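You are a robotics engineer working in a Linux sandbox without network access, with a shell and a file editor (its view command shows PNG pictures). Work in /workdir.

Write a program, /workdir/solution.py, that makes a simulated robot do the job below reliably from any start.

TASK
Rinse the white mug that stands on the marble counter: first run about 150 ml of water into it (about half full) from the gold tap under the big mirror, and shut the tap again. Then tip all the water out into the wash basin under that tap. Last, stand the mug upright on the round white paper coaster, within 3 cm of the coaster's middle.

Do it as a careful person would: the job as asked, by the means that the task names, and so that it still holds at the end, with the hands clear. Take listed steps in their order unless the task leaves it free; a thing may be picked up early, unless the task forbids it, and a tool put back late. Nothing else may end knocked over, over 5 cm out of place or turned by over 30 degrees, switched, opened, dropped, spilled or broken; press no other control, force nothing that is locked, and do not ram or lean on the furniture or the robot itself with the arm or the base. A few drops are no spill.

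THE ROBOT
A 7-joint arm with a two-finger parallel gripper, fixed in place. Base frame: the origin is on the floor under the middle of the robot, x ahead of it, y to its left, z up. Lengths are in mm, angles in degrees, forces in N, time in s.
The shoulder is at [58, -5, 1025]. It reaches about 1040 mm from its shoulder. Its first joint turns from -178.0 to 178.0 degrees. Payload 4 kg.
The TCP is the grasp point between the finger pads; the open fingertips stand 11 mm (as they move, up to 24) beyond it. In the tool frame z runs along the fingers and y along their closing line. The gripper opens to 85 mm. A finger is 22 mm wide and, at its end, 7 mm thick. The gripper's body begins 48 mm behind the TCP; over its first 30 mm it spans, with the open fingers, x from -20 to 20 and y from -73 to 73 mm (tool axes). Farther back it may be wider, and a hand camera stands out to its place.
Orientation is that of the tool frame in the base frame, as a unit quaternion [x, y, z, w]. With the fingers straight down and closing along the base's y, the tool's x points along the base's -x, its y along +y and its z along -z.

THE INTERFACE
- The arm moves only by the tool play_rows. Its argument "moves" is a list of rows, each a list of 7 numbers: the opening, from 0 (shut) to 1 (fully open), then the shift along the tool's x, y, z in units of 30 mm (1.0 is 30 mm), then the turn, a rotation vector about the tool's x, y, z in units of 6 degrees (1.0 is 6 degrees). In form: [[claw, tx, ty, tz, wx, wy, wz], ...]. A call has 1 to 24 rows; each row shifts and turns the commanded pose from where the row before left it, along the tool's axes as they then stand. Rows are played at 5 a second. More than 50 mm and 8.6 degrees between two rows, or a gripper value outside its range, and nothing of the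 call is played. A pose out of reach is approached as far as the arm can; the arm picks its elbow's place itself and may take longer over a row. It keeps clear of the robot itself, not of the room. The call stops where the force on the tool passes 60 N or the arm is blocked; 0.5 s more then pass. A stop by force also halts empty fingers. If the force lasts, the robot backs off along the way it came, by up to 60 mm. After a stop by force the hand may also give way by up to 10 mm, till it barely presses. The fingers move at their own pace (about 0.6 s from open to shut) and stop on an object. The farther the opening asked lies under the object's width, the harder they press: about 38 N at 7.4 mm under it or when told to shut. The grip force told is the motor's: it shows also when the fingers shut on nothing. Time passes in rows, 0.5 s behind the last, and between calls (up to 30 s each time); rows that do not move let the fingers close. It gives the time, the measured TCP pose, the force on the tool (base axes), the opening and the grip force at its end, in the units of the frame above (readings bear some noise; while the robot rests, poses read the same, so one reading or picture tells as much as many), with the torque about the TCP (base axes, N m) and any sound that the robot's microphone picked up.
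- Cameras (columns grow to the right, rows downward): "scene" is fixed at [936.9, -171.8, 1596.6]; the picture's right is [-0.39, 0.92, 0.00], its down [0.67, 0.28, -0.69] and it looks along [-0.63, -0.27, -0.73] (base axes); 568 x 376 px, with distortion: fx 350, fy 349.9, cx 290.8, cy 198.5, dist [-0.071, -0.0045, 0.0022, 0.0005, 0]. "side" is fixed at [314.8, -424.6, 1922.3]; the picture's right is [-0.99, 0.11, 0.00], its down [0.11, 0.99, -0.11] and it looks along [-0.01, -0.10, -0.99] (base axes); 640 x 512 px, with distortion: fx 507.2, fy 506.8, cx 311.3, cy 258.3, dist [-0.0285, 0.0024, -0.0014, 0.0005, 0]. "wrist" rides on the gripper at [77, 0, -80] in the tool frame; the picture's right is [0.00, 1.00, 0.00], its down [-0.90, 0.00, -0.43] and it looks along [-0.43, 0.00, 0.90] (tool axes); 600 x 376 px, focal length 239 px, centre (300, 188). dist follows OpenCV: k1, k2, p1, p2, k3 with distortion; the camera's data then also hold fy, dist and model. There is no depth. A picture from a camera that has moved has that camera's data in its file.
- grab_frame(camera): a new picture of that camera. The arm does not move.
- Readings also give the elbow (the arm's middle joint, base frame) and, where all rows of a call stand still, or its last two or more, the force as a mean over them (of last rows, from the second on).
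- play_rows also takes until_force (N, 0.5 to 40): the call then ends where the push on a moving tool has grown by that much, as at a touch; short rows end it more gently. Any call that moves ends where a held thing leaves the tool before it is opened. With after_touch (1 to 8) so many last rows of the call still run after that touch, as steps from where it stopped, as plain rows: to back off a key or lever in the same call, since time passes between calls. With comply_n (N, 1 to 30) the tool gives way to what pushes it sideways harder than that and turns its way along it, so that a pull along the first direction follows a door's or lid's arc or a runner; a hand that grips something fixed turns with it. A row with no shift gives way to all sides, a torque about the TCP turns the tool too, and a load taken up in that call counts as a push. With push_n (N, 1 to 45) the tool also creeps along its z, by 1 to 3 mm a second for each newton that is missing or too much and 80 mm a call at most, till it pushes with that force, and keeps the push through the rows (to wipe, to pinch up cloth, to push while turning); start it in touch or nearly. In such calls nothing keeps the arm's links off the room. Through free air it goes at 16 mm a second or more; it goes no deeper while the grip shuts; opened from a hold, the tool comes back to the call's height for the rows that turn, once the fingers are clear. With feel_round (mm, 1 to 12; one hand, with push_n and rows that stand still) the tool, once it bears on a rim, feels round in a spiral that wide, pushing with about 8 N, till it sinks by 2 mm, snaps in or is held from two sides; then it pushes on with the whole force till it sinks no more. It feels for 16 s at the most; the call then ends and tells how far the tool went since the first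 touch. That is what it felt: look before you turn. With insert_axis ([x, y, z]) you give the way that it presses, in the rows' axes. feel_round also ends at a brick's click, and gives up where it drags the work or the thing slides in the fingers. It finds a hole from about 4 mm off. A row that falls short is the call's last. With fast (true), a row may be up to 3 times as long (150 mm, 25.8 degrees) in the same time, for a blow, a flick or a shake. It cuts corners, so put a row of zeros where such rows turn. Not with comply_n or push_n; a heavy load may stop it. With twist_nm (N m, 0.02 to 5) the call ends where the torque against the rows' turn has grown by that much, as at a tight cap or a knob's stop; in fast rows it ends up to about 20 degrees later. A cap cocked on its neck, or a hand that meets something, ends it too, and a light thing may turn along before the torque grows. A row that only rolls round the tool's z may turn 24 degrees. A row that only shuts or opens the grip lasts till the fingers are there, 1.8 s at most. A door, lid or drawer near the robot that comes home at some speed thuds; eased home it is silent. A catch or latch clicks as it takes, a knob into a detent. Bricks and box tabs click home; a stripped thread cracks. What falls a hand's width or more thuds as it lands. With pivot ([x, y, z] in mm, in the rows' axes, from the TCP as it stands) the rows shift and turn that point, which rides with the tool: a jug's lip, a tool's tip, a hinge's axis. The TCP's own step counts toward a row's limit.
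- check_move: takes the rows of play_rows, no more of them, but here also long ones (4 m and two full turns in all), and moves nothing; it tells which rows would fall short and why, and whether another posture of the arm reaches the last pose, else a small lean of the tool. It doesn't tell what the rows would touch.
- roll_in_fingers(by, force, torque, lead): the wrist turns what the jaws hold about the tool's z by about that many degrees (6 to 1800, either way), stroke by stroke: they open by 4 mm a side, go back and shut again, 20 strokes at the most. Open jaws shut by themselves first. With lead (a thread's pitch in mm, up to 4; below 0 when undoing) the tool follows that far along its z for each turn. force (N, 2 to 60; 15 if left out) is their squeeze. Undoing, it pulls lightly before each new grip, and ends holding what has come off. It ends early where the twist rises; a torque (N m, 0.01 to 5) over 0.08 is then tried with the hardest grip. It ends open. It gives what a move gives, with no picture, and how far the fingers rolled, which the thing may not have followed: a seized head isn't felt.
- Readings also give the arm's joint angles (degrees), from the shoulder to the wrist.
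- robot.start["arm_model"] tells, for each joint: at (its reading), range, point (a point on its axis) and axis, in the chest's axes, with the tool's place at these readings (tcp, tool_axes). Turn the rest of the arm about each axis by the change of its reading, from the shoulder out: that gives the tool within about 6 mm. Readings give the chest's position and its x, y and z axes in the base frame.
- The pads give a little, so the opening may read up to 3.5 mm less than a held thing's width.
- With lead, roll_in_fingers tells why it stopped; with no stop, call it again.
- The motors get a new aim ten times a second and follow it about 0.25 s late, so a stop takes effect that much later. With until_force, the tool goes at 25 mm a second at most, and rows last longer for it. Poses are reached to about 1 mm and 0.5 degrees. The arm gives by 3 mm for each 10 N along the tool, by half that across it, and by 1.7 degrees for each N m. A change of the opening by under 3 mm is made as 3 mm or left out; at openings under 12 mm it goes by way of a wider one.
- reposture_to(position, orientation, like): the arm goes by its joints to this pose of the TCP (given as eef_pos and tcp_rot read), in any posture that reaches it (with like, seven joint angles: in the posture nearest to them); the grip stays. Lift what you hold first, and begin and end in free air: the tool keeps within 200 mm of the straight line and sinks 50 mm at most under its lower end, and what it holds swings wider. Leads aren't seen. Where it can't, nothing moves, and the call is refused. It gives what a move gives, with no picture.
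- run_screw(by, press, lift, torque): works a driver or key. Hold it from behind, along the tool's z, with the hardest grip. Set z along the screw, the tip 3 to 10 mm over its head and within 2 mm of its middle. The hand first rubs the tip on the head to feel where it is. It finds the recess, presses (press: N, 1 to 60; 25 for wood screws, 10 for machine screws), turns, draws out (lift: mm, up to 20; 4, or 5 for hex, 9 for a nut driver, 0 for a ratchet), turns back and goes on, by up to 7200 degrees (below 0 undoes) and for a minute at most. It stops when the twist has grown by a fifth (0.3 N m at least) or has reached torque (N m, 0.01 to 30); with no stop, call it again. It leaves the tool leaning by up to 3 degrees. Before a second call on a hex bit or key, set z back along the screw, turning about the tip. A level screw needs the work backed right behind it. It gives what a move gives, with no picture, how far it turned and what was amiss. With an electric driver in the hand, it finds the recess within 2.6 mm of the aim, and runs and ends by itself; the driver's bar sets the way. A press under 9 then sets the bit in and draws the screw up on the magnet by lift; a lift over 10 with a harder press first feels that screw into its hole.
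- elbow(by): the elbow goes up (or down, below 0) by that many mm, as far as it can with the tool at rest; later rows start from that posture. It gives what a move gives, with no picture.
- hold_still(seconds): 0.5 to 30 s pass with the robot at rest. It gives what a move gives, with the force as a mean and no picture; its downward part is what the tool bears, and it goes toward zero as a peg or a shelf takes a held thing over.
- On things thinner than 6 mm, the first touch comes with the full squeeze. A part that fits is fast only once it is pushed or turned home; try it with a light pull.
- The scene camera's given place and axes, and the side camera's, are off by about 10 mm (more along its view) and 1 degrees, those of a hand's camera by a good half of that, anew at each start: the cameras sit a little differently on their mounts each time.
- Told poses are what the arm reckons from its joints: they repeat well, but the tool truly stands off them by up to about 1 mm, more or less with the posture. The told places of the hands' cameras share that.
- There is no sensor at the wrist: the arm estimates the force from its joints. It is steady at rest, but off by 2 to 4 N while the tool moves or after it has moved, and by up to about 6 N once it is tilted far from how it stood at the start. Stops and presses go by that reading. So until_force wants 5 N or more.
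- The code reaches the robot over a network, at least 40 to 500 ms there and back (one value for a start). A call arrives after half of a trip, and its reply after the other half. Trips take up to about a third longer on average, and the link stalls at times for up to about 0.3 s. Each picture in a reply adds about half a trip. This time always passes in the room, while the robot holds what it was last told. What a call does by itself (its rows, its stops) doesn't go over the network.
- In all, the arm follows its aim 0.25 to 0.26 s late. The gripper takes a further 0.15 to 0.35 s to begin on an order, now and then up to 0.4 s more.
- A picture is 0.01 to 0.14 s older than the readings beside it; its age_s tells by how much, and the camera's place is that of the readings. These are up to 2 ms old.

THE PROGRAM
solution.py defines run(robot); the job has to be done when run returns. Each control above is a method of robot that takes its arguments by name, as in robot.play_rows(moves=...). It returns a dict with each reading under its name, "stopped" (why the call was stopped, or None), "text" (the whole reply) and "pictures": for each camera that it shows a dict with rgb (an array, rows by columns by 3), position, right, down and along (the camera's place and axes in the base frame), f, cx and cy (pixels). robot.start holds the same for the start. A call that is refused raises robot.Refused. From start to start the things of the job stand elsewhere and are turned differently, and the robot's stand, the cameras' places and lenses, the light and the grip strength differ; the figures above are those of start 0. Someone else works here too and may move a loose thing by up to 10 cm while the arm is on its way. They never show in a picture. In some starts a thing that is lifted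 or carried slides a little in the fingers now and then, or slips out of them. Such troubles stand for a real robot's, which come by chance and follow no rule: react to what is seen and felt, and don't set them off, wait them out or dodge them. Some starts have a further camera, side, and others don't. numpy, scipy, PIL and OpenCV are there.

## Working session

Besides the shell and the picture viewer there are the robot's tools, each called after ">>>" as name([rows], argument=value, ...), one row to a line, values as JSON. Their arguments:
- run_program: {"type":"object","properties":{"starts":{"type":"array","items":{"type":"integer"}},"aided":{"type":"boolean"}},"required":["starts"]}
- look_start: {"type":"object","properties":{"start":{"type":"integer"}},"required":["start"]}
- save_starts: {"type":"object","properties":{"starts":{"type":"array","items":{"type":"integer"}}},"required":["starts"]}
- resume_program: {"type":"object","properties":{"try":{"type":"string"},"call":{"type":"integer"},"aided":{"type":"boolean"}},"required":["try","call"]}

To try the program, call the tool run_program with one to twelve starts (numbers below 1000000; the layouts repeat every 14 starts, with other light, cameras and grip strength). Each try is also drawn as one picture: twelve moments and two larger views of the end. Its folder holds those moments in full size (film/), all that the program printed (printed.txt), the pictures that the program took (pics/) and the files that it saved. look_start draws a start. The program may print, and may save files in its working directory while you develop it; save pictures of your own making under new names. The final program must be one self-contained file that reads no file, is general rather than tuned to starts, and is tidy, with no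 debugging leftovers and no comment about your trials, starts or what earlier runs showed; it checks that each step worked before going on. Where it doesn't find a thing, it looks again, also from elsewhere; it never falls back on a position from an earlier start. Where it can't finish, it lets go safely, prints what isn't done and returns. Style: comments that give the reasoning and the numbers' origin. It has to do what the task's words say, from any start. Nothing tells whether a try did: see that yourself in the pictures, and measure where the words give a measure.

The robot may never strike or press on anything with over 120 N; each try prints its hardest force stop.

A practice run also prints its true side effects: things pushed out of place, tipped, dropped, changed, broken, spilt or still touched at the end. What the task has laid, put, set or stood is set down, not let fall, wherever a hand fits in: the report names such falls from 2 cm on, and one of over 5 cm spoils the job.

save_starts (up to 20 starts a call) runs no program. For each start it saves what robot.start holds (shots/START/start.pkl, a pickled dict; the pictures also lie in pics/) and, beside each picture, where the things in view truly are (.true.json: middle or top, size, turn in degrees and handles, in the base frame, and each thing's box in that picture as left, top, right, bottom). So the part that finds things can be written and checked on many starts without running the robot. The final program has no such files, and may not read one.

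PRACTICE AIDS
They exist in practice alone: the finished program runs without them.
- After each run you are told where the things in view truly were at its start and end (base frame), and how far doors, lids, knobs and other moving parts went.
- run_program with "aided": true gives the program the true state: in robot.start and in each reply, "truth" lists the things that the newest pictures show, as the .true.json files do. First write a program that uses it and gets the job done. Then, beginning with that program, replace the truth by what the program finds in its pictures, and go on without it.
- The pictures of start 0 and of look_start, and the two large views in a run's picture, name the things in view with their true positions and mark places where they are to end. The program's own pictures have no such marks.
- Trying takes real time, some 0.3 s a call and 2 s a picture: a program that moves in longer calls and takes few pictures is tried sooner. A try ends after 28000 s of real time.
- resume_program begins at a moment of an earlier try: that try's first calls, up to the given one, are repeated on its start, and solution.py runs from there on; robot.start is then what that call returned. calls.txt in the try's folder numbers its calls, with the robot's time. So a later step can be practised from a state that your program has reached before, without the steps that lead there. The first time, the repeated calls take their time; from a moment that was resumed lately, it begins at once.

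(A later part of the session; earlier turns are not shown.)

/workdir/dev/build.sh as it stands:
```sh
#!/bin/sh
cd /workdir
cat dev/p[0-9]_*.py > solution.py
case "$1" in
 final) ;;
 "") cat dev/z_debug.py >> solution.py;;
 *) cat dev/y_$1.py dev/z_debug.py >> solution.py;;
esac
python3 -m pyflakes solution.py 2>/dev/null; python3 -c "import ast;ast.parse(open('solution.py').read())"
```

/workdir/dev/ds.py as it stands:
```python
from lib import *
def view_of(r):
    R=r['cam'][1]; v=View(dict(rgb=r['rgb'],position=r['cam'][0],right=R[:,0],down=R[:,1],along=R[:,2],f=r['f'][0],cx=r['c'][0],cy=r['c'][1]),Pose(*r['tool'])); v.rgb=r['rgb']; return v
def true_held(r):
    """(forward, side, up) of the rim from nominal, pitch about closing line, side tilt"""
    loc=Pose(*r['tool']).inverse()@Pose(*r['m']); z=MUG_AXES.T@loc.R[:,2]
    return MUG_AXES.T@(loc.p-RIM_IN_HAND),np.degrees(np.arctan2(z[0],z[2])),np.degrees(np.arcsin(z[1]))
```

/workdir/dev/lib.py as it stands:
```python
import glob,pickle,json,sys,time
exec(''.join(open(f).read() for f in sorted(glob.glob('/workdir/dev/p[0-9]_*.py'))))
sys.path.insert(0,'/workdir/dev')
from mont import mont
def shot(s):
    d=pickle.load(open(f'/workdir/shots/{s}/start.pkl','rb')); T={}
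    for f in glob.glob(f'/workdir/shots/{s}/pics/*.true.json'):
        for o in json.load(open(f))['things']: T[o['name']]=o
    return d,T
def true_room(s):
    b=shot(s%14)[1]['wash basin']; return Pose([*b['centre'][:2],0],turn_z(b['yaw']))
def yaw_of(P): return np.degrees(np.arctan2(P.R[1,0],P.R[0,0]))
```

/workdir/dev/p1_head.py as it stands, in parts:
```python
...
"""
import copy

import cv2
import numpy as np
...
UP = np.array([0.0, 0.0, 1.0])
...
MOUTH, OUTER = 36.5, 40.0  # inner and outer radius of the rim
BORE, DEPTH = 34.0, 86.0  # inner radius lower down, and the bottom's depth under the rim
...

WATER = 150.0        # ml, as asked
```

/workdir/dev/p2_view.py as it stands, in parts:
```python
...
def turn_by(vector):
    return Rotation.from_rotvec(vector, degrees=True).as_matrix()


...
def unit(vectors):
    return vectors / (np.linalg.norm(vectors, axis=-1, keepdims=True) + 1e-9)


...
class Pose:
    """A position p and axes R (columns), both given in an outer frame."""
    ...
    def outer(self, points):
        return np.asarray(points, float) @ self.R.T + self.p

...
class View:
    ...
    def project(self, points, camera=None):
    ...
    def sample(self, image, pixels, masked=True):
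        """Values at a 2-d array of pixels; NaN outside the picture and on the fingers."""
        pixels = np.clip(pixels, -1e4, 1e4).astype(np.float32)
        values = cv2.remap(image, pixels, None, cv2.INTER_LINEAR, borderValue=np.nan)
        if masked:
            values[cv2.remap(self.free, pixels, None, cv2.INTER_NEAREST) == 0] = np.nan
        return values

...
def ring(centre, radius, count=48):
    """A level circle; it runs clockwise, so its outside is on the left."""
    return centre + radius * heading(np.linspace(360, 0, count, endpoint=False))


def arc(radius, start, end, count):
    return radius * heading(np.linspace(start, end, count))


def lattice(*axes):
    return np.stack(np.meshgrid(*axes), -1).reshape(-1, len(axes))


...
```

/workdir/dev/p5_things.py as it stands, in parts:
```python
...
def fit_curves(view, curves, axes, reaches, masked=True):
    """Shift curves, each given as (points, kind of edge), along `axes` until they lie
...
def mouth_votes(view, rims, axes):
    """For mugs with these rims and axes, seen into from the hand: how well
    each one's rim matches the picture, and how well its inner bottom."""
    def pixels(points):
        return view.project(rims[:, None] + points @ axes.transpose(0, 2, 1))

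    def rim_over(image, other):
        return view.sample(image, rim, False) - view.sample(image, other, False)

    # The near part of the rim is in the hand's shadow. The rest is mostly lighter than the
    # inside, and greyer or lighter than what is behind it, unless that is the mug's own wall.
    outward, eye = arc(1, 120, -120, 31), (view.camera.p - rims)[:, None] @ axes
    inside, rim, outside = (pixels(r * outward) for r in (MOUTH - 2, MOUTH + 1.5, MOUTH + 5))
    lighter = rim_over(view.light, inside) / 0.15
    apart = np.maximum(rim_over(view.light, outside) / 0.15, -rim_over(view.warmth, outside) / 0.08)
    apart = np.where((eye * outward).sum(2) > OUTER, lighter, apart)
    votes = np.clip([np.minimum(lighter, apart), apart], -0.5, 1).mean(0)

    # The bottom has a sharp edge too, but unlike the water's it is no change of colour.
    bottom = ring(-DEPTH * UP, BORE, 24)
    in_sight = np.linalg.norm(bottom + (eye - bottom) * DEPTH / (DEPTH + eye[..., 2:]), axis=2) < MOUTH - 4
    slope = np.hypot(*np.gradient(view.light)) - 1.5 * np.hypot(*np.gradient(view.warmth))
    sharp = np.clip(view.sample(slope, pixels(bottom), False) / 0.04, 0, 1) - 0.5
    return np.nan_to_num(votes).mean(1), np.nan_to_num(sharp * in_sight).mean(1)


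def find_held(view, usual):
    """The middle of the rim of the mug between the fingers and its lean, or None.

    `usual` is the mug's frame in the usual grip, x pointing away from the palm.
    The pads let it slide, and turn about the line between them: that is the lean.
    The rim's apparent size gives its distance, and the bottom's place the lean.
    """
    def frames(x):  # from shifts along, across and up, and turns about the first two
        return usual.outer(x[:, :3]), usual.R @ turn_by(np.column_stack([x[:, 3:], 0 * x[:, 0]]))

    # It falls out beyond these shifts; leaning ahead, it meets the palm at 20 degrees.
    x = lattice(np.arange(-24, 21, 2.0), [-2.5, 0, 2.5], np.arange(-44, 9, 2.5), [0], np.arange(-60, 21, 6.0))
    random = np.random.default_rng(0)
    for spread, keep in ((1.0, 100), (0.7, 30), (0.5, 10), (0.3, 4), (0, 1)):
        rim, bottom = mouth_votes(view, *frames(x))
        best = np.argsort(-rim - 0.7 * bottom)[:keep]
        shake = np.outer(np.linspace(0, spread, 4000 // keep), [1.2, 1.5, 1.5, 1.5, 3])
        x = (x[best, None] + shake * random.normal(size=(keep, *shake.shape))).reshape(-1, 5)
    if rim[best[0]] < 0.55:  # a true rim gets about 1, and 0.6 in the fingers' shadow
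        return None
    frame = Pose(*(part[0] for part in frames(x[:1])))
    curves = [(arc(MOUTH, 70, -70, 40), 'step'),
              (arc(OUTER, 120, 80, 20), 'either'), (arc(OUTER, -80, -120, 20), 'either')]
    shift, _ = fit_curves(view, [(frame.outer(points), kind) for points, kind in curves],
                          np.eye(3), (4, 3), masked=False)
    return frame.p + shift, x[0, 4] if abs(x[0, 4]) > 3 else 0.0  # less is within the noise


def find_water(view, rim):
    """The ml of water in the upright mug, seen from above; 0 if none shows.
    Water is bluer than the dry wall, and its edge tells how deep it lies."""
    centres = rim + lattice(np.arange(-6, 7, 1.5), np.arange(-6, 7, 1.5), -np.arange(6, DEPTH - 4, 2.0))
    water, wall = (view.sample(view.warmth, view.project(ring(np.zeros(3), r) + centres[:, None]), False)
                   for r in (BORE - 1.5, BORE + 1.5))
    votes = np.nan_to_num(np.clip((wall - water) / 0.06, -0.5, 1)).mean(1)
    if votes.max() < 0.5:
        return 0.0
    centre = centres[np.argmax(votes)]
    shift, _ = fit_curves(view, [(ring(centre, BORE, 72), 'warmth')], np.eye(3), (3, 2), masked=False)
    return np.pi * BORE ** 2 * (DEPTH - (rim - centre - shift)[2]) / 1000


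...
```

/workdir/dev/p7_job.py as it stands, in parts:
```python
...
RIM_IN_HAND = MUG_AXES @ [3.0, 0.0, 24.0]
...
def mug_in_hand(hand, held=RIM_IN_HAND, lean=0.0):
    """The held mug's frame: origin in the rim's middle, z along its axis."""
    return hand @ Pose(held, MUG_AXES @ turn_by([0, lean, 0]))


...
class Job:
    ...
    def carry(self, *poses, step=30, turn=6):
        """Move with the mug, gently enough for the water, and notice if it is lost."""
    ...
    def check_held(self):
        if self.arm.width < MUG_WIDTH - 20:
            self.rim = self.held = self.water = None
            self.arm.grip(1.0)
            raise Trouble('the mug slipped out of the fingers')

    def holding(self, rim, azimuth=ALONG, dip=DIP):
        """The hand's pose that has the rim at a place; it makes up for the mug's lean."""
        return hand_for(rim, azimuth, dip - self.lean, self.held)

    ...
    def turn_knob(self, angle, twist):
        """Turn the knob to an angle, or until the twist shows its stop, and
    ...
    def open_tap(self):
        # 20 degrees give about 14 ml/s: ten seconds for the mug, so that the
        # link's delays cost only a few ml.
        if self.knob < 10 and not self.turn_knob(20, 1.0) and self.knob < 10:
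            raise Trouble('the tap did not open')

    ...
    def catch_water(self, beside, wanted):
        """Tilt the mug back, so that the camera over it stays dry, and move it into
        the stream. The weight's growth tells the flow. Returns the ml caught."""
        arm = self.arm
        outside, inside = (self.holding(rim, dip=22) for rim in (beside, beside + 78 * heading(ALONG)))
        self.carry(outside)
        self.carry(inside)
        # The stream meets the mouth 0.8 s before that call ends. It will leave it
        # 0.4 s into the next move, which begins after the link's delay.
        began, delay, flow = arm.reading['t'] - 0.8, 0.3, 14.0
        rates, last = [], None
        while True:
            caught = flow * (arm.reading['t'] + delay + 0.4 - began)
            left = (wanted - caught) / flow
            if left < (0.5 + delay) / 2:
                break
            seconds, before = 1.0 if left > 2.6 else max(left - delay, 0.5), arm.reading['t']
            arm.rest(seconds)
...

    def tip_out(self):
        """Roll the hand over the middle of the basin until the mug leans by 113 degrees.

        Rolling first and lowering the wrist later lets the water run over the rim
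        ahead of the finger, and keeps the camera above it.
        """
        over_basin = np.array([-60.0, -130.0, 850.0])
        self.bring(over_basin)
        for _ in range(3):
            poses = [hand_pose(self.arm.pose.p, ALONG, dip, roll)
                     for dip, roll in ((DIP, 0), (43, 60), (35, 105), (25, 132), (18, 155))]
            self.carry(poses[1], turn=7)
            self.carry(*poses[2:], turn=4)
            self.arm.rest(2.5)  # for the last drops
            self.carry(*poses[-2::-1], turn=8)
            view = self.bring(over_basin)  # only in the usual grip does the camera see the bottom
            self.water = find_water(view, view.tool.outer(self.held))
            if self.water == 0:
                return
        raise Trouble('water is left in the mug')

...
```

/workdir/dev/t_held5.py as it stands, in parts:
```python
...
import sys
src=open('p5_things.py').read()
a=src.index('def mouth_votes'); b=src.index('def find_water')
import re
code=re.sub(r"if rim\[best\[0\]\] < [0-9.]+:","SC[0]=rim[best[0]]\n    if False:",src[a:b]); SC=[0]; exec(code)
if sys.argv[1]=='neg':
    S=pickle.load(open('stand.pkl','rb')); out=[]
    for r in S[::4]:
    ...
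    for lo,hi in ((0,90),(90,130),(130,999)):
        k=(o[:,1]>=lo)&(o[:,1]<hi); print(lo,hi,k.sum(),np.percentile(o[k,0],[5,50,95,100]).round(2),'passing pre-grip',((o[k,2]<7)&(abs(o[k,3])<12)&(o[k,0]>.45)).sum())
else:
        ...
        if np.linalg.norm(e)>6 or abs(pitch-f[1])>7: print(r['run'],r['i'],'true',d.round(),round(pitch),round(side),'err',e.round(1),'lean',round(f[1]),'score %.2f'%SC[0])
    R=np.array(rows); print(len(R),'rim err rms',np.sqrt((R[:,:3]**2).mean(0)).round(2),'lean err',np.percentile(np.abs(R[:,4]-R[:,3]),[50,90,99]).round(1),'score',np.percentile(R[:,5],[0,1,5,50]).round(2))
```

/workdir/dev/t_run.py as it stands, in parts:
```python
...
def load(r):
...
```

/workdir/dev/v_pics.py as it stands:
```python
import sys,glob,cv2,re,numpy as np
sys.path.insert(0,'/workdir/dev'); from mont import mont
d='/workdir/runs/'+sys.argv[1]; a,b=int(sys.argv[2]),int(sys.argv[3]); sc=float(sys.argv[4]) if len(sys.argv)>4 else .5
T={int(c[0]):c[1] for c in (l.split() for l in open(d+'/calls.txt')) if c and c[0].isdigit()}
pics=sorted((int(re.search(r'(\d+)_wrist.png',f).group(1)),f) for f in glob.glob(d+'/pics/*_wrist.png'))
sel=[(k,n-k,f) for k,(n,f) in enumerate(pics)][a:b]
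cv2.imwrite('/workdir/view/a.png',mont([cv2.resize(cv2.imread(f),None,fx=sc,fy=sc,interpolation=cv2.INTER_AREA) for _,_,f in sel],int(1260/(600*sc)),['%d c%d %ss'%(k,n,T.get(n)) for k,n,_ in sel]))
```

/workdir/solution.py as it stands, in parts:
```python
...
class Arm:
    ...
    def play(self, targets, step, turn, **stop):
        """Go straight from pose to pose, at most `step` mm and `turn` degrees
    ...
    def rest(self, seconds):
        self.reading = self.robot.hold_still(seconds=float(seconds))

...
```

View /workdir/view/a.png

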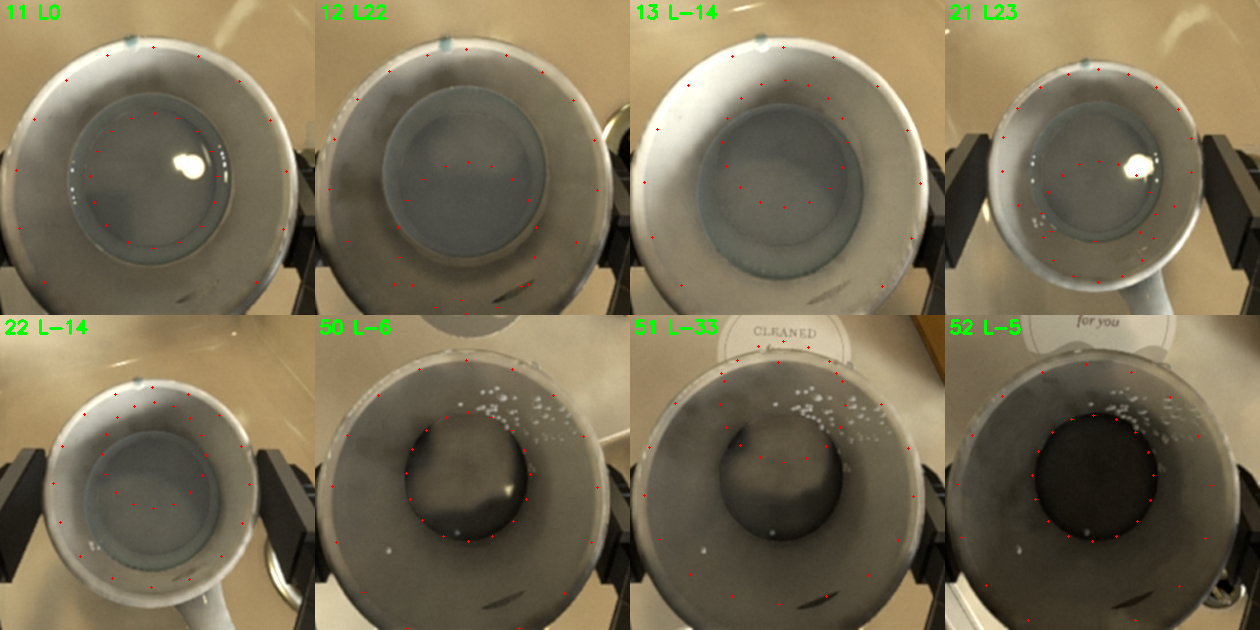

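```bash
cd /workdir/dev && cat > mk_eval.py <<'E'
from ds import *
H=pickle.load(open('held.pkl','rb')); out=[]
for n,r in enumerate(H):
    d,pitch,side=true_held(r); r['pitch']=pitch; r['rim']=r['m'][0]; r['wet']=find_water(view_of(r),r['m'][0])>0
    if abs(pitch)>6 or d[2]<-15 or (r['wet'] and n%2) or n%6==0: out.append(r)
F=[r for p in (0,1) for r in pickle.load(open(f'fin{p}.pkl','rb'))]
for r in F:
    if r['run']=='037_start223':
        r['pitch']=-6 if r['i'] in (30,31,32) or r['i']>=48 else 0; r['rim']=None; r['wet']=r['i'] in (11,12,13,14,20,21,22,23,28,29); out.append(r)
    elif r['old'][2]>0 and r['old'][1]==0 and r['i']%2:
        r['pitch']=0; r['rim']=None; r['wet']=True; out.append(r)
for r in out:
    r['rgb']=r['rgb'].copy()
pickle.dump(out,open('eval.pkl','wb')); print(len(out),sum(r['wet'] for r in out),sum(abs(r['pitch'])>6 for r in out),sum(abs(r['pitch'])>6 and r['wet'] for r in out))
E
cat > t_held6.py <<'E'
from ds import *
from multiprocessing import Pool
if len(sys.argv)>1 and sys.argv[1]!='-': exec(open(sys.argv[1]).read())
for kv in sys.argv[2:]: exec(kv)
H=pickle.load(open('eval.pkl','rb')); cv2.setNumThreads(1)
def one(n):
    r=H[n]; v=view_of(r); rnd=np.random.default_rng(n+SEED)
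    v.camera=v.camera@Pose(rnd.normal(size=3)*.3,turn_by(rnd.normal(size=3)*.1))
    t=time.process_time(); f=find_held(v,mug_in_hand(v.tool)); t=time.process_time()-t
    if f is None: return (99,99,t)
    return (np.linalg.norm(f[0]-r['rim']) if r['rim'] is not None else 0,f[1]-r['pitch'],t)
SEED=globals().get('SEED',0)
with Pool(2) as p: R=np.array(p.map(one,range(len(H)),8))
wet=np.array([r['wet'] for r in H]); big=np.array([abs(r['pitch'])>6 for r in H])
for name,k in (('dry',~wet&~big),('wet',wet&~big),('dry lean',~wet&big),('wet lean',wet&big)):
    print(name,k.sum(),'rim',np.percentile(R[k,0],[50,95,100]).round(1),'lean',np.percentile(abs(R[k,1]),[50,95,100]).round(1),'bad',(abs(R[k,1])>7).sum(),end=' | ')
print('t %.2f'%R[:,2].mean())
print('; '.join('%s#%d%s %.0f>%.0f'%(r['run'].replace('_start','/'),r['i'],'w'*int(r['wet']),r['pitch'],r['pitch']+e[1]) for r,e in zip(H,R) if abs(e[1])>7 or e[0]>7)[:900])
E
export OMP_NUM_THREADS=1; python3 mk_eval.py; time python3 t_held6.py -
```

```text
511 272 115 33
dry 157 rim [1.9 3.3 4.3] lean [ 0.2  2.2 27.6] bad 1 | wet 239 rim [1.7 3.1 4.1] lean [ 0.1  2.1 21.6] bad 5 | dry lean 82 rim [2.4 4.5 6.7] lean [0.6 2.5 8.2] bad 3 | wet lean 33 rim [2.6 3.9 6.1] lean [1.1 5.  6.5] bad 0 | t 0.48
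024/109#50 -41>-49; 024/109#51 -41>-34; 025/0#48 -31>-39; 037/223#12w 0>20; 037/223#14w 0>18; 037/223#20w 0>22; 037/223#21w 0>22; 037/223#22w 0>-15; 037/223#51 -6>-34
real	2m7.061s
user	3m45.554s
sys	0m23.586s
```

```bash
cd /workdir/dev && cat > x_held2.py <<'E'
P=dict(t=0.05,c=0.3,wb=0.7,ww=0.7,bg=1.0,wt=0.3,dirn=True,per=8)
def mouth_votes(view, rims, axes):
    def pixels(points):
        return view.project(rims[:, None] + points @ axes.transpose(0, 2, 1))

    def rim_over(image, other):
        return view.sample(image, rim, False) - view.sample(image, other, False)

    outward, eye = arc(1, 120, -120, 31), (view.camera.p - rims)[:, None] @ axes
    inside, rim, outside = (pixels(r * outward) for r in (MOUTH - 2, MOUTH + 1.5, MOUTH + 5))
    lighter = rim_over(view.light, inside) / 0.15
    apart = np.maximum(rim_over(view.light, outside) / 0.15, -rim_over(view.warmth, outside) / 0.08)
    apart = np.where((eye * outward).sum(2) > OUTER, lighter, apart)
    votes = np.clip([np.minimum(lighter, apart), apart], -0.5, 1).mean(0)

    bottom = ring(-DEPTH * UP, BORE, 24)
    in_sight = np.linalg.norm(bottom + (eye - bottom) * DEPTH / (DEPTH + eye[..., 2:]), axis=2) < MOUTH - 4
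    slope = np.hypot(*np.gradient(view.light)) - 1.5 * np.hypot(*np.gradient(view.warmth))
    sharp = np.clip(view.sample(slope, pixels(bottom), False) / 0.04, 0, 1) - 0.5
    inner = np.nan_to_num(sharp * in_sight).mean(1)
    for depth in (34,44,54):
        water, wall = (view.sample(view.warmth, pixels(ring(-depth * UP, BORE + by, 12)), False) for by in (-2, 2))
        inner = np.maximum(inner, np.nan_to_num(np.clip((wall - water) / 0.06, -0.5, 1)).mean(1) - 0.5)
    return np.nan_to_num(votes).mean(1), inner

def find_held(view, usual):
    def frames(x):
        return usual.outer(x[:, :3]), usual.R @ turn_by(np.column_stack([x[:, 3:], 0 * x[:, 0]]))
    leans=np.arange(-60, 21, 6.0)
    x = lattice(np.arange(-24, 21, 2.0), [-2.5, 0, 2.5], np.arange(-44, 9, 2.5), [0], leans)
    random = np.random.default_rng(0)
    for spread, keep in ((1.0, 112), (0.7, 30), (0.5, 10), (0.3, 4), (0, 1)):
        rim, bottom = mouth_votes(view, *frames(x))
        best = np.argsort(-rim - 0.7 * bottom)
        if spread == 1.0: best = np.concatenate([best[x[best, 4] == lean][:8] for lean in leans])
        best = best[:keep]
        shake = np.outer(np.linspace(0, spread, 4000 // keep), [1.2, 1.5, 1.5, 1.5, 3])
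        x = (x[best, None] + shake * random.normal(size=(keep, *shake.shape))).reshape(-1, 5)
    if rim[best[0]] < 0.55:
        return None
    frame = Pose(*(part[0] for part in frames(x[:1])))
    curves = [(arc(MOUTH, 70, -70, 40), 'step'),
              (arc(OUTER, 120, 80, 20), 'either'), (arc(OUTER, -80, -120, 20), 'either')]
    shift, _ = fit_curves(view, [(frame.outer(points), kind) for points, kind in curves],
                          np.eye(3), (4, 3), masked=False)
    return frame.p + shift, x[0, 4] if abs(x[0, 4]) > 3 else 0.0
E
export OMP_NUM_THREADS=1; time python3 t_held6.py x_held2.py
```

```text
dry 157 rim [1.9 3.3 4.3] lean [ 0.2  2.9 27.4] bad 1 | wet 239 rim [1.6 3.1 4.3] lean [ 0.1  3.9 11.6] bad 4 | dry lean 82 rim [2.4 4.5 6.8] lean [ 0.7  7.6 13.3] bad 5 | wet lean 33 rim [2.7 4.3 8.3] lean [ 2.2 10.7 15.2] bad 5 | t 0.64
024/109#48 -41>-49; 024/109#49w -41>-50; 024/109#51 -41>-49; 025/0#48 -31>-22; 025/3#17w -37>-22; 025/5#17 -27>-16; 025/8#17 -39>-26; 027/54#39w 7>14; 027/58#60w 7>0; 027/59#23w 7>19; 037/223#12w 0>-8; 037/223#13w 0>9; 037/223#22w 0>12; 037/223#23w 0>-7; 037/223#51 -6>-33
real	2m50.955s
user	5m1.649s
sys	0m31.398s
```

```bash
cd /workdir/dev && cat > t_prof.py <<'E'
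from ds import *
H=pickle.load(open('eval.pkl','rb'))
def prof(r):
    v=view_of(r); usual=mug_in_hand(v.tool); f=find_held(v,usual); c=usual.inner(f[0]); out=''
    for lean in (-42,-33,-24,-15,-9,-6,-3,0,3,9,15,20):
        x=lattice(c[0]+np.arange(-6,6.1,1),c[1]+np.arange(-1.5,1.6,.75),c[2]+np.arange(-20,20.1,1.5),[-2,0,2],[lean])
        rim,bot=mouth_votes(v,usual.outer(x[:,:3]),usual.R@turn_by(np.column_stack([x[:,3:],0*x[:,0]]))); k=np.argmax(rim+.7*bot)
        out+=' %d:%.2f%+.2f'%(lean,rim[k],bot[k])
    print(r['run'][-3:],r['i'],round(r['pitch']),out)
for r in H:
    if (r['run']=='037_start223' and r['i'] in (12,21,50,51)) or (r['run'],r['i']) in (('024_start109',50),('025_start3',17)): prof(r)
E
python3 t_prof.py
```

```text
109 50 -41  -42:0.88-0.02 -33:0.83-0.11 -24:0.73-0.06 -15:0.67-0.18 -9:0.69-0.17 -6:0.65-0.10 -3:0.70-0.20 0:0.69-0.24 3:0.68-0.17 9:0.69-0.16 15:0.70-0.11 20:0.69-0.12
rt3 17 -37  -42:0.94+0.04 -33:0.92-0.05 -24:0.83-0.02 -15:0.66+0.02 -9:0.69-0.12 -6:0.69-0.18 -3:0.76-0.15 0:0.78-0.17 3:0.72-0.06 9:0.79-0.19 15:0.79-0.19 20:0.78-0.14
223 12 0  -42:0.63-0.13 -33:0.56-0.15 -24:0.52-0.17 -15:0.50-0.29 -9:0.54-0.29 -6:0.70-0.38 -3:0.82-0.37 0:0.88-0.28 3:0.95-0.34 9:0.99-0.28 15:0.97-0.15 20:0.99-0.14
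223 21 0  -42:0.66-0.10 -33:0.57-0.12 -24:0.52-0.17 -15:0.57-0.09 -9:0.56-0.24 -6:0.61-0.32 -3:0.68-0.29 0:0.76-0.18 3:0.81-0.07 9:0.82-0.13 15:0.90-0.16 20:0.87-0.04
223 50 -6  -42:0.75-0.01 -33:0.84+0.01 -24:0.85-0.08 -15:0.83+0.12 -9:0.85+0.23 -6:0.84+0.37 -3:0.83+0.26 0:0.82+0.12 3:0.83+0.01 9:0.83-0.13 15:0.82-0.21 20:0.53-0.12
223 51 -6  -42:0.78-0.04 -33:0.87+0.03 -24:0.65+0.09 -15:0.61+0.07 -9:0.58+0.31 -6:0.59+0.37 -3:0.58+0.24 0:0.64+0.03 3:0.69-0.07 9:0.78-0.17 15:0.50-0.21 20:0.44-0.14
```

```bash
cd /workdir/dev && cat > x_held2.py <<'E'
WB=1.3; WW=1.0; BY=1.3; W0=0.3; PER=0
def mouth_votes(view, rims, axes, depths):
    def pixels(points):
        return view.project(rims[:, None] + points @ axes.transpose(0, 2, 1))

    def rim_over(image, other):
        return view.sample(image, rim, False) - view.sample(image, other, False)

    outward, eye = arc(1, 120, -120, 31), (view.camera.p - rims)[:, None] @ axes
    inside, rim, outside = (pixels(r * outward) for r in (MOUTH - 2, MOUTH + 1.5, MOUTH + 5))
    lighter = rim_over(view.light, inside) / 0.15
    apart = np.maximum(rim_over(view.light, outside) / 0.15, -rim_over(view.warmth, outside) / 0.08)
    apart = np.where((eye * outward).sum(2) > OUTER, lighter, apart)
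    votes = np.clip([np.minimum(lighter, apart), apart], -0.5, 1).mean(0)

    bottom = ring(-DEPTH * UP, BORE, 24)
    in_sight = np.linalg.norm(bottom + (eye - bottom) * DEPTH / (DEPTH + eye[..., 2:]), axis=2) < MOUTH - 4
    slope = np.hypot(*np.gradient(view.light)) - 1.5 * np.hypot(*np.gradient(view.warmth))
    sharp = np.clip(view.sample(slope, pixels(bottom), False) / 0.04, 0, 1) - 0.5

    wall = ring(np.zeros(3), BORE, 24)
    level = wall - (depths[:, None] + axes[:, 2] @ wall.T / axes[:, 2, 2:])[..., None] * UP
    water, dry = (view.sample(view.warmth, pixels(level + by * wall / BORE), False) for by in (-BY, BY))
    bluer = np.nan_to_num(np.clip((dry - water) / 0.08, -0.5, 1)).mean(1)
    return np.nan_to_num(votes).mean(1), WB*np.nan_to_num(sharp * in_sight).mean(1) + WW*np.maximum(bluer - W0, 0)

def find_held(view, usual):
    def frames(x):
        return usual.outer(x[:, :3]), usual.R @ turn_by(x[:, 3:] * [1, 1, 0])
    leans=np.arange(-60, 21, 6.0)
    x = lattice(np.arange(-24, 21, 2.0), [-2.5, 0, 2.5], np.arange(-44, 9, 2.5), [0], leans, [44])
    random = np.random.default_rng(0)
    for spread, keep in ((1.0, 112), (0.7, 30), (0.5, 10), (0.3, 4), (0, 1)):
        rim, inner = mouth_votes(view, *frames(x), x[:, 5])
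        best = np.argsort(-rim - inner)
        if spread == 1.0 and PER: best = np.concatenate([best[x[best, 4] == lean][:8] for lean in leans])
        best = best[:keep]
        shake = np.outer(np.linspace(0, spread, 4000 // keep), [1.2, 1.5, 1.5, 1.5, 3, 5])
        x = (x[best, None] + shake * random.normal(size=(keep, *shake.shape))).reshape(-1, 6)
    if rim[best[0]] < 0.5:
        return None
    frame = Pose(*(part[0] for part in frames(x[:1])))
    curves = [(arc(MOUTH, 70, -70, 40), 'step'),
              (arc(OUTER, 120, 80, 20), 'either'), (arc(OUTER, -80, -120, 20), 'either')]
    shift, _ = fit_curves(view, [(frame.outer(points), kind) for points, kind in curves],
                          np.eye(3), (4, 3), masked=False)
    return frame.p + shift, x[0, 4] if abs(x[0, 4]) > 3 else 0.0
E
export OMP_NUM_THREADS=1; python3 t_held6.py x_held2.py; python3 t_held6.py x_held2.py PER=1;  python3 t_held6.py x_held2.py PER=1 WW=1.5 BY=1.0
```

```text
dry 157 rim [1.9 3.3 3.7] lean [0.2 1.9 3.3] bad 0 | wet 239 rim [1.7 3.  4.1] lean [0.1 0.9 4.2] bad 0 | dry lean 82 rim [2.4 4.4 6.9] lean [0.7 4.5 9.8] bad 3 | wet lean 33 rim [2.5 4.7 6.8] lean [1.1 3.4 4.5] bad 0 | t 0.83
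024/109#48 -41>-51; 024/109#50 -41>-49; 024/109#51 -41>-34
dry 157 rim [1.9 3.3 4.3] lean [0.2 2.  4.4] bad 0 | wet 239 rim [1.7 3.1 4.1] lean [0.1 0.9 3.7] bad 0 | dry lean 82 rim [2.4 4.5 6.8] lean [ 0.7  4.4 13.8] bad 3 | wet lean 33 rim [2.5 4.  6.8] lean [0.8 3.2 4.8] bad 0 | t 0.88
024/109#48 -41>-27; 024/109#50 -41>-49; 024/109#51 -41>-29
Still running in the background as job /tmp/bash_jobs.1000/9fd62da1ffa2 (pid 13008).
```

```bash
cd /workdir && kill -- -$(cat /tmp/bash_jobs.1000/9fd62da1ffa2/pid) 2>/dev/null; cp dev/p5_things.py dev/old_p5_v3.txt && python3 - <<'E'
p='dev/p5_things.py'; s=open(p).read()
def rep(a,b):
    global s
    assert s.count(a)==1,a
    s=s.replace(a,b)
rep('''def mouth_votes(view, rims, axes):
    """For mugs with these rims and axes, seen into from the hand: how well
    each one's rim matches the picture, and how well its inner bottom."""
''','''def mouth_votes(view, rims, axes, levels):
    """For mugs with these rims and axes, and water so far under the rim, seen into
    from the hand: how well each one's rim matches the picture, and how well its inside."""
''')
rep('''    return np.nan_to_num(votes).mean(1), np.nan_to_num(sharp * in_sight).mean(1)
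''','''
    # Water dims the bottom's edge. Its own edge is level and bluer inside; a dry wall gets up to 0.3.
    wall = ring(np.zeros(3), BORE, 24)
    edge = wall - (levels[:, None] + axes[:, 2] @ wall.T / axes[:, 2, 2:])[..., None] * UP
    wet, dry = (view.sample(view.warmth, pixels(edge + by * unit(wall)), False) for by in (-1.3, 1.3))
    bluer = np.nan_to_num(np.clip((dry - wet) / 0.08, -0.5, 1)).mean(1)
    return np.nan_to_num(votes).mean(1), 1.3 * np.nan_to_num(sharp * in_sight).mean(1) + np.maximum(bluer - 0.3, 0)
''')
rep('''    The rim's apparent size gives its distance, and the bottom's place the lean.
''','''    The rim's apparent size gives its distance, and the bottom's or the water's place the lean.
''')
rep('''    def frames(x):  # from shifts along, across and up, and turns about the first two
        return usual.outer(x[:, :3]), usual.R @ turn_by(np.column_stack([x[:, 3:], 0 * x[:, 0]]))
''','''    def frames(x):  # x holds shifts along, across and up, turns about the first two, and the water's level
        return usual.outer(x[:, :3]), usual.R @ turn_by(x[:, 3:] * [1, 1, 0])
''')
rep('''    x = lattice(np.arange(-24, 21, 2.0), [-2.5, 0, 2.5], np.arange(-44, 9, 2.5), [0], np.arange(-60, 21, 6.0))
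''','''    x = lattice(np.arange(-24, 21, 2.0), [-2.5, 0, 2.5], np.arange(-44, 9, 2.5),
                [0], np.arange(-60, 21, 6.0), [DEPTH / 2])
''')
rep('''        rim, bottom = mouth_votes(view, *frames(x))
        best = np.argsort(-rim - 0.7 * bottom)[:keep]
        shake = np.outer(np.linspace(0, spread, 4000 // keep), [1.2, 1.5, 1.5, 1.5, 3])
        x = (x[best, None] + shake * random.normal(size=(keep, *shake.shape))).reshape(-1, 5)
''','''        rim, inside = mouth_votes(view, *frames(x), x[:, 5])
        best = np.argsort(-rim - inside)[:keep]
        shake = np.outer(np.linspace(0, spread, 4000 // keep), [1.2, 1.5, 1.5, 1.5, 3, 5])
        x = (x[best, None] + shake * random.normal(size=(keep, *shake.shape))).reshape(-1, 6)
''')
open(p,'w').write(s)
E
cd dev; cat > t_held7.py <<'E'
from ds import *
from multiprocessing import Pool
import re
src=open('p5_things.py').read(); a=src.index('def mouth_votes'); b=src.index('def find_water')
exec(re.sub(r"if rim\[best\[0\]\] < [0-9.]+:","SC[:]=rim[best[0]],inside[best[0]]\n    if False:",src[a:b])); SC=[0,0]; cv2.setNumThreads(1)
neg=sys.argv[1]=='neg'
H=pickle.load(open('stand.pkl','rb'))[::3] if neg else pickle.load(open('eval.pkl','rb'))
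def one(n):
    r=H[n]; v=view_of(r); f=find_held(v,mug_in_hand(v.tool))
    return (*SC,np.linalg.norm(v.tool.outer(RIM_IN_HAND)-r['m'][0]) if neg else f[1]-r['pitch'],np.linalg.norm(v.tool.inner(f[0])-RIM_IN_HAND),f[1])
with Pool(2) as p: o=np.array(p.map(one,range(len(H)),8))
if neg:
    for lo,hi in ((0,90),(90,130),(130,999)):
        k=(o[:,2]>=lo)&(o[:,2]<hi); print(lo,hi,k.sum(),'rim',np.percentile(o[k,0],[5,50,95,100]).round(2),'sum',np.percentile(o[k,0]+o[k,1],[5,50,95,100]).round(2),'passing pre-grip',((o[k,3]<7)&(abs(o[k,4])<12)&(o[k,0]>.45)).sum())
else: print('rim',np.sort(o[:,0])[:8].round(2),'sum',np.sort(o[:,0]+o[:,1])[:8].round(2),'lean err',np.sort(abs(o[:,2]))[-8:].round())
E
export OMP_NUM_THREADS=1; python3 t_held7.py pos; python3 t_held7.py neg
```

```text
rim [0.56 0.57 0.57 0.62 0.65 0.66 0.66 0.66] sum [0.89 0.9  0.94 0.96 0.98 1.02 1.05 1.1 ] lean err [4. 4. 5. 5. 6. 6. 7. 8.]
0 90 69 rim [0.33 0.42 0.49 0.51] sum [0.66 0.8  1.01 1.05] passing pre-grip 0
90 130 72 rim [0.23 0.36 0.44 0.51] sum [0.67 0.92 1.04 1.07] passing pre-grip 0
130 999 156 rim [0.32 0.43 0.58 0.63] sum [0.47 0.59 0.73 0.78] passing pre-grip 0
```

```bash
cd /workdir && sed -i 's/if rim\[best\[0\]\] < 0.55:/if rim[best[0]] < 0.5:/' dev/p5_things.py && python3 dev/v_pics.py 037_start216 5 21
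```

```text
(no output)
```

View /workdir/view/a.png

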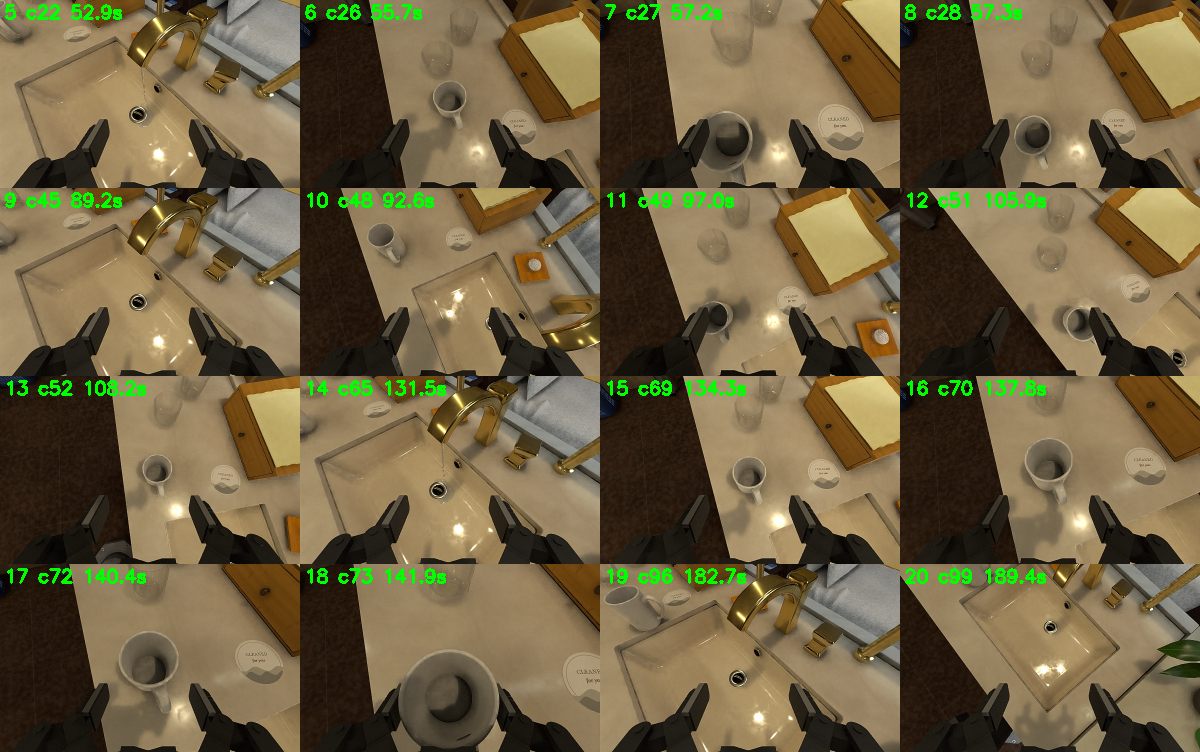

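```bash
cd /workdir/dev && python3 - <<'E'
import glob,re,pickle,numpy as np
rows=[]
for f in sorted(glob.glob('/workdir/runs/0[12]*/trace.txt')):
    if f.split('/')[-2][:3]<'019': continue
    t=open(f).read()
    m=re.search(r'< catch_water ([\d.]+).*?find_water #\d+ ([\d.]+)(?:.*?find_water #\d+ ([\d.]+))?',t,re.S)
    if m and t.count('< catch_water')==1 and 'slipped' not in t: rows.append([float(x or 0) for x in m.groups()])
R=np.array(rows); R=R[(R[:,1:]>0).all(1)]; print(len(R),'clock',R[:,0].mean().round(1),R[:,0].std().round(1),'pic1',R[:,1].mean().round(1),R[:,1].std().round(1),'pic2',R[:,2].mean().round(1),R[:,2].std().round(1),'pic1-pic2 sd',(R[:,1]-R[:,2]).std().round(1))
print(np.sort(R[:,1:].mean(1)).round())
F=[r for p in (0,1) for r in pickle.load(open(f'fin{p}.pkl','rb'))]; by={}
for r in F:
    if r['old'][2]>0 and r['old'][1]==0: by.setdefault(r['run'][-3:],[]).append(r['old'][2])
print({k:(int(np.median(v)),int(np.std(v))) for k,v in sorted(by.items())})
E
grep -c . /workdir/runs/036_start201/calls.txt; grep -B2 -A1 hold_still /workdir/runs/036_start201/calls.txt | head -14 | tr '\n' ';'; echo;  grep -B2 -A1 hold_still /workdir/runs/036_start200/calls.txt | head -14 | tr '\n' ';'; echo;  grep -B2 -A1 hold_still /workdir/runs/036_start205/calls.txt | head -14 | tr '\n' ';'
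```

```text
3 clock 155.7 4.1 pic1 149.1 4.2 pic2 152.5 10.7 pic1-pic2 sd 6.6
[144. 148. 161.]
{'200': (131, 2), '201': (125, 3), '202': (150, 3), '203': (144, 0), '204': (146, 3), '205': (163, 2), '206': (145, 2), '207': (144, 2), '208': (148, 2), '209': (144, 2), '210': (150, 3), '211': (151, 1), '212': (153, 2), '213': (141, 2), '214': (148, 3), '215': (156, 1), '216': (146, 2), '217': (150, 1), '218': (151, 0), '219': (141, 3), '220': (157, 2), '221': (153, 0), '223': (142, 45)}
130
38 85.7 s play_rows;39 87.6 s play_rows;40 89.4 s hold_still;41 91.3 s hold_still;42 93.1 s hold_still;43 95.0 s hold_still;44 96.8 s play_rows;--;106 212.8 s play_rows;107 215.4 s play_rows;108 218.8 s hold_still;109 222.1 s play_rows;
40 90.7 s play_rows;41 92.5 s play_rows;42 94.3 s hold_still;43 96.1 s hold_still;44 97.9 s hold_still;45 99.8 s hold_still;46 101.6 s play_rows;--;88 185.6 s play_rows;89 188.2 s play_rows;90 191.5 s hold_still;91 194.7 s play_rows;
38 77.5 s play_rows;39 79.1 s play_rows;40 80.7 s hold_still;41 82.3 s hold_still;42 84.0 s hold_still;43 85.6 s hold_still;44 87.2 s hold_still;45 88.8 s hold_still;46 90.4 s play_rows;--;88 165.2 s play_rows;89 167.6 s play_rows;90 170.7 s hold_still;91 173.7 s play_rows;
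```

```bash
cd /workdir/dev && python3 - <<'E'
import glob,re,pickle,numpy as np
K={200:18.7,201:18.1,202:18.1,203:18.8,204:18.9,205:18.6,206:18.3,207:18.2,208:18.9,209:18.8,210:18.5,211:18.4,212:18.4,213:18.6,214:18.6,215:18.3,217:18.7,219:18.4,220:18.7,221:18.3,223:18.4}
F=[r for p in (0,1) for r in pickle.load(open(f'fin{p}.pkl','rb'))]; by={}
for r in F:
    if r['old'][2]>0 and r['old'][1]==0: by.setdefault(int(r['run'][-3:]),[]).append(r['old'][2])
rows=[]
for s,k in K.items():
    d=glob.glob(f'/workdir/runs/03[67]_start{s}')[0]; C=[l.split() for l in open(d+'/calls.txt') if l[0].isdigit()]
    i=[n for n,c in enumerate(C) if 'hold_still' in c][0]; j=i
    while 'hold_still' in C[j+1]: j+=1
    T=[float(c[1]) for c in C]; said=float(re.search(r'about (\d+)',open(d+'/printed.txt').read()).group(1)); w=np.median(by[s])
    rows.append((s,k,T[i-1]-T[i-2],(T[i+2]-T[i-1])/3,T[j]-T[i-1],T[j+1]-T[j],j-i+1,w,2*said-w,w/(T[j+1]-T[i-1]-0.0)))
R=np.array(rows); np.set_printoptions(suppress=True,linewidth=150); print('s knob in cycle hold out n pic clock pic/T'); print(R[np.argsort(R[:,3])].round(2))
E
```

```text
s knob in cycle hold out n pic clock pic/T
[[203.    18.8    1.6    1.53   8.2    1.6    5.   144.26 145.74  14.72]
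 [211.    18.4    1.6    1.57   8.9    1.6    5.   151.73 148.27  14.45]
 [213.    18.6    1.6    1.57   8.     1.6    5.   141.99 144.01  14.79]
 [223.    18.4    1.6    1.57   8.3    1.6    5.   142.71 169.29  14.42]
 [208.    18.9    1.6    1.6    8.5    1.7    5.   148.63 145.37  14.57]
 [210.    18.5    1.6    1.6    8.5    1.6    5.   150.37 143.63  14.89]
 [205.    18.6    1.6    1.63   9.7    1.6    6.   163.53 154.47  14.47]
 [212.    18.4    1.6    1.67   9.     1.7    5.   153.38 150.62  14.33]
 [204.    18.9    1.7    1.7    8.     1.7    5.   146.38 143.62  15.09]
 [221.    18.3    1.7    1.73   9.     1.7    5.   153.82 154.18  14.38]
 [220.    18.7    1.7    1.73   9.     1.8    5.   157.14 158.86  14.55]
 [207.    18.2    1.7    1.73   8.6    1.7    5.   144.26 145.74  14.01]
 [219.    18.4    1.7    1.73   8.2    1.7    5.   141.39 140.61  14.28]
 [214.    18.6    1.8    1.77   8.4    1.8    5.   148.32 149.68  14.54]
 [217.    18.7    1.8    1.8    8.5    1.8    5.   150.84 151.16  14.64]
 [202.    18.1    1.8    1.8    8.7    1.8    5.   150.72 157.28  14.35]
 [200.    18.7    1.8    1.8    7.3    1.8    4.   131.64 140.36  14.47]
 [206.    18.3    1.7    1.8    8.6    1.8    5.   145.97 140.03  14.04]
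 [201.    18.1    1.9    1.83   7.4    1.8    4.   125.34 144.66  13.62]
 [215.    18.3    1.9    1.9    9.     1.9    5.   156.94 151.06  14.4 ]
 [209.    18.8    2.     1.97   7.8    2.     4.   144.91 147.09  14.79]]
```

```bash
cd /workdir && python3 - <<'E'
p='dev/p7_job.py'; s=open(p).read()
def rep(a,b):
    global s
    assert s.count(a)==1,a
    s=s.replace(a,b)
a=s.index("        began, delay, flow = arm.reading['t'] - 0.8"); b=s.index("    def tip_out(self):")
s=s[:a]+'''        began, delay, flow = arm.reading['t'] - 0.8, 0.7, FLOW
        rates, last = [], None
        while flow > 3:  # less means that the stream misses the mug
            before = arm.reading['t']
            left = began + wanted / flow - (before + delay + 0.4)
            if left < 1.0 + delay:
                time.sleep(max(left, 0.0))
                break
            arm.rest(1.0)
            self.check_held()
            delay = (delay + arm.reading['t'] - before - 1.0) / 2
            now = np.array([*arm.reading['mean force'], arm.reading['t']])
            # Water pulls straight down; a change to the side as well comes from the arm's joints.
            if last is not None and np.linalg.norm((now - last)[:2]) < 0.15:
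                rates.append((last - now)[2] / 9.81e-3 / (now - last)[3])
            last = now
            if len(rates) >= 3:  # the weighing's noise of 0.02 N can make up for 2.5 ml/s
                flow = np.median(rates) if abs(np.median(rates) - FLOW) > 2.5 else FLOW
        arm.play([outside], 30, 6)  # at once, whatever the elbow does; it takes 1 s
        caught = max(flow, 0.0) * (arm.reading['t'] - 0.6 - began)
        self.carry(self.holding(beside))
        return caught

'''+s[b:]
rep("The weight's growth tells the flow. Returns the ml caught.","The weight's growth checks the flow. Returns the ml caught.")
rep('''        # 20 degrees give about 14 ml/s: ten seconds for the mug, so that the
        # link's delays cost only a few ml.
        if self.knob < 10 and not self.turn_knob(20, 1.0) and self.knob < 10:''','''        # A thin stream: ten seconds for the mug, so that the link's delays cost only a few ml.
        if self.knob < 10 and not self.turn_knob(OPENED, 1.0) and self.knob < 10:''')
rep("can make up for 2.5 ml/s","can feign up to 2.5 ml/s")
open(p,'w').write(s)
p='dev/p1_head.py'; s=open(p).read()
rep("import copy\n","import copy\nimport time\n")
rep("WATER = 150.0        # ml, as asked\n","WATER = 150.0        # ml, as asked\nOPENED, FLOW = 20.0, 14.2  # the hand's turn at the knob, and the ml/s that it gives by weight\n")
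open(p,'w').write(s)
E
dev/build.sh final; python3 dev/tidy.py; cp solution.py dev/final_v3.py
```

```text
blank x3 0 lines 1632
```

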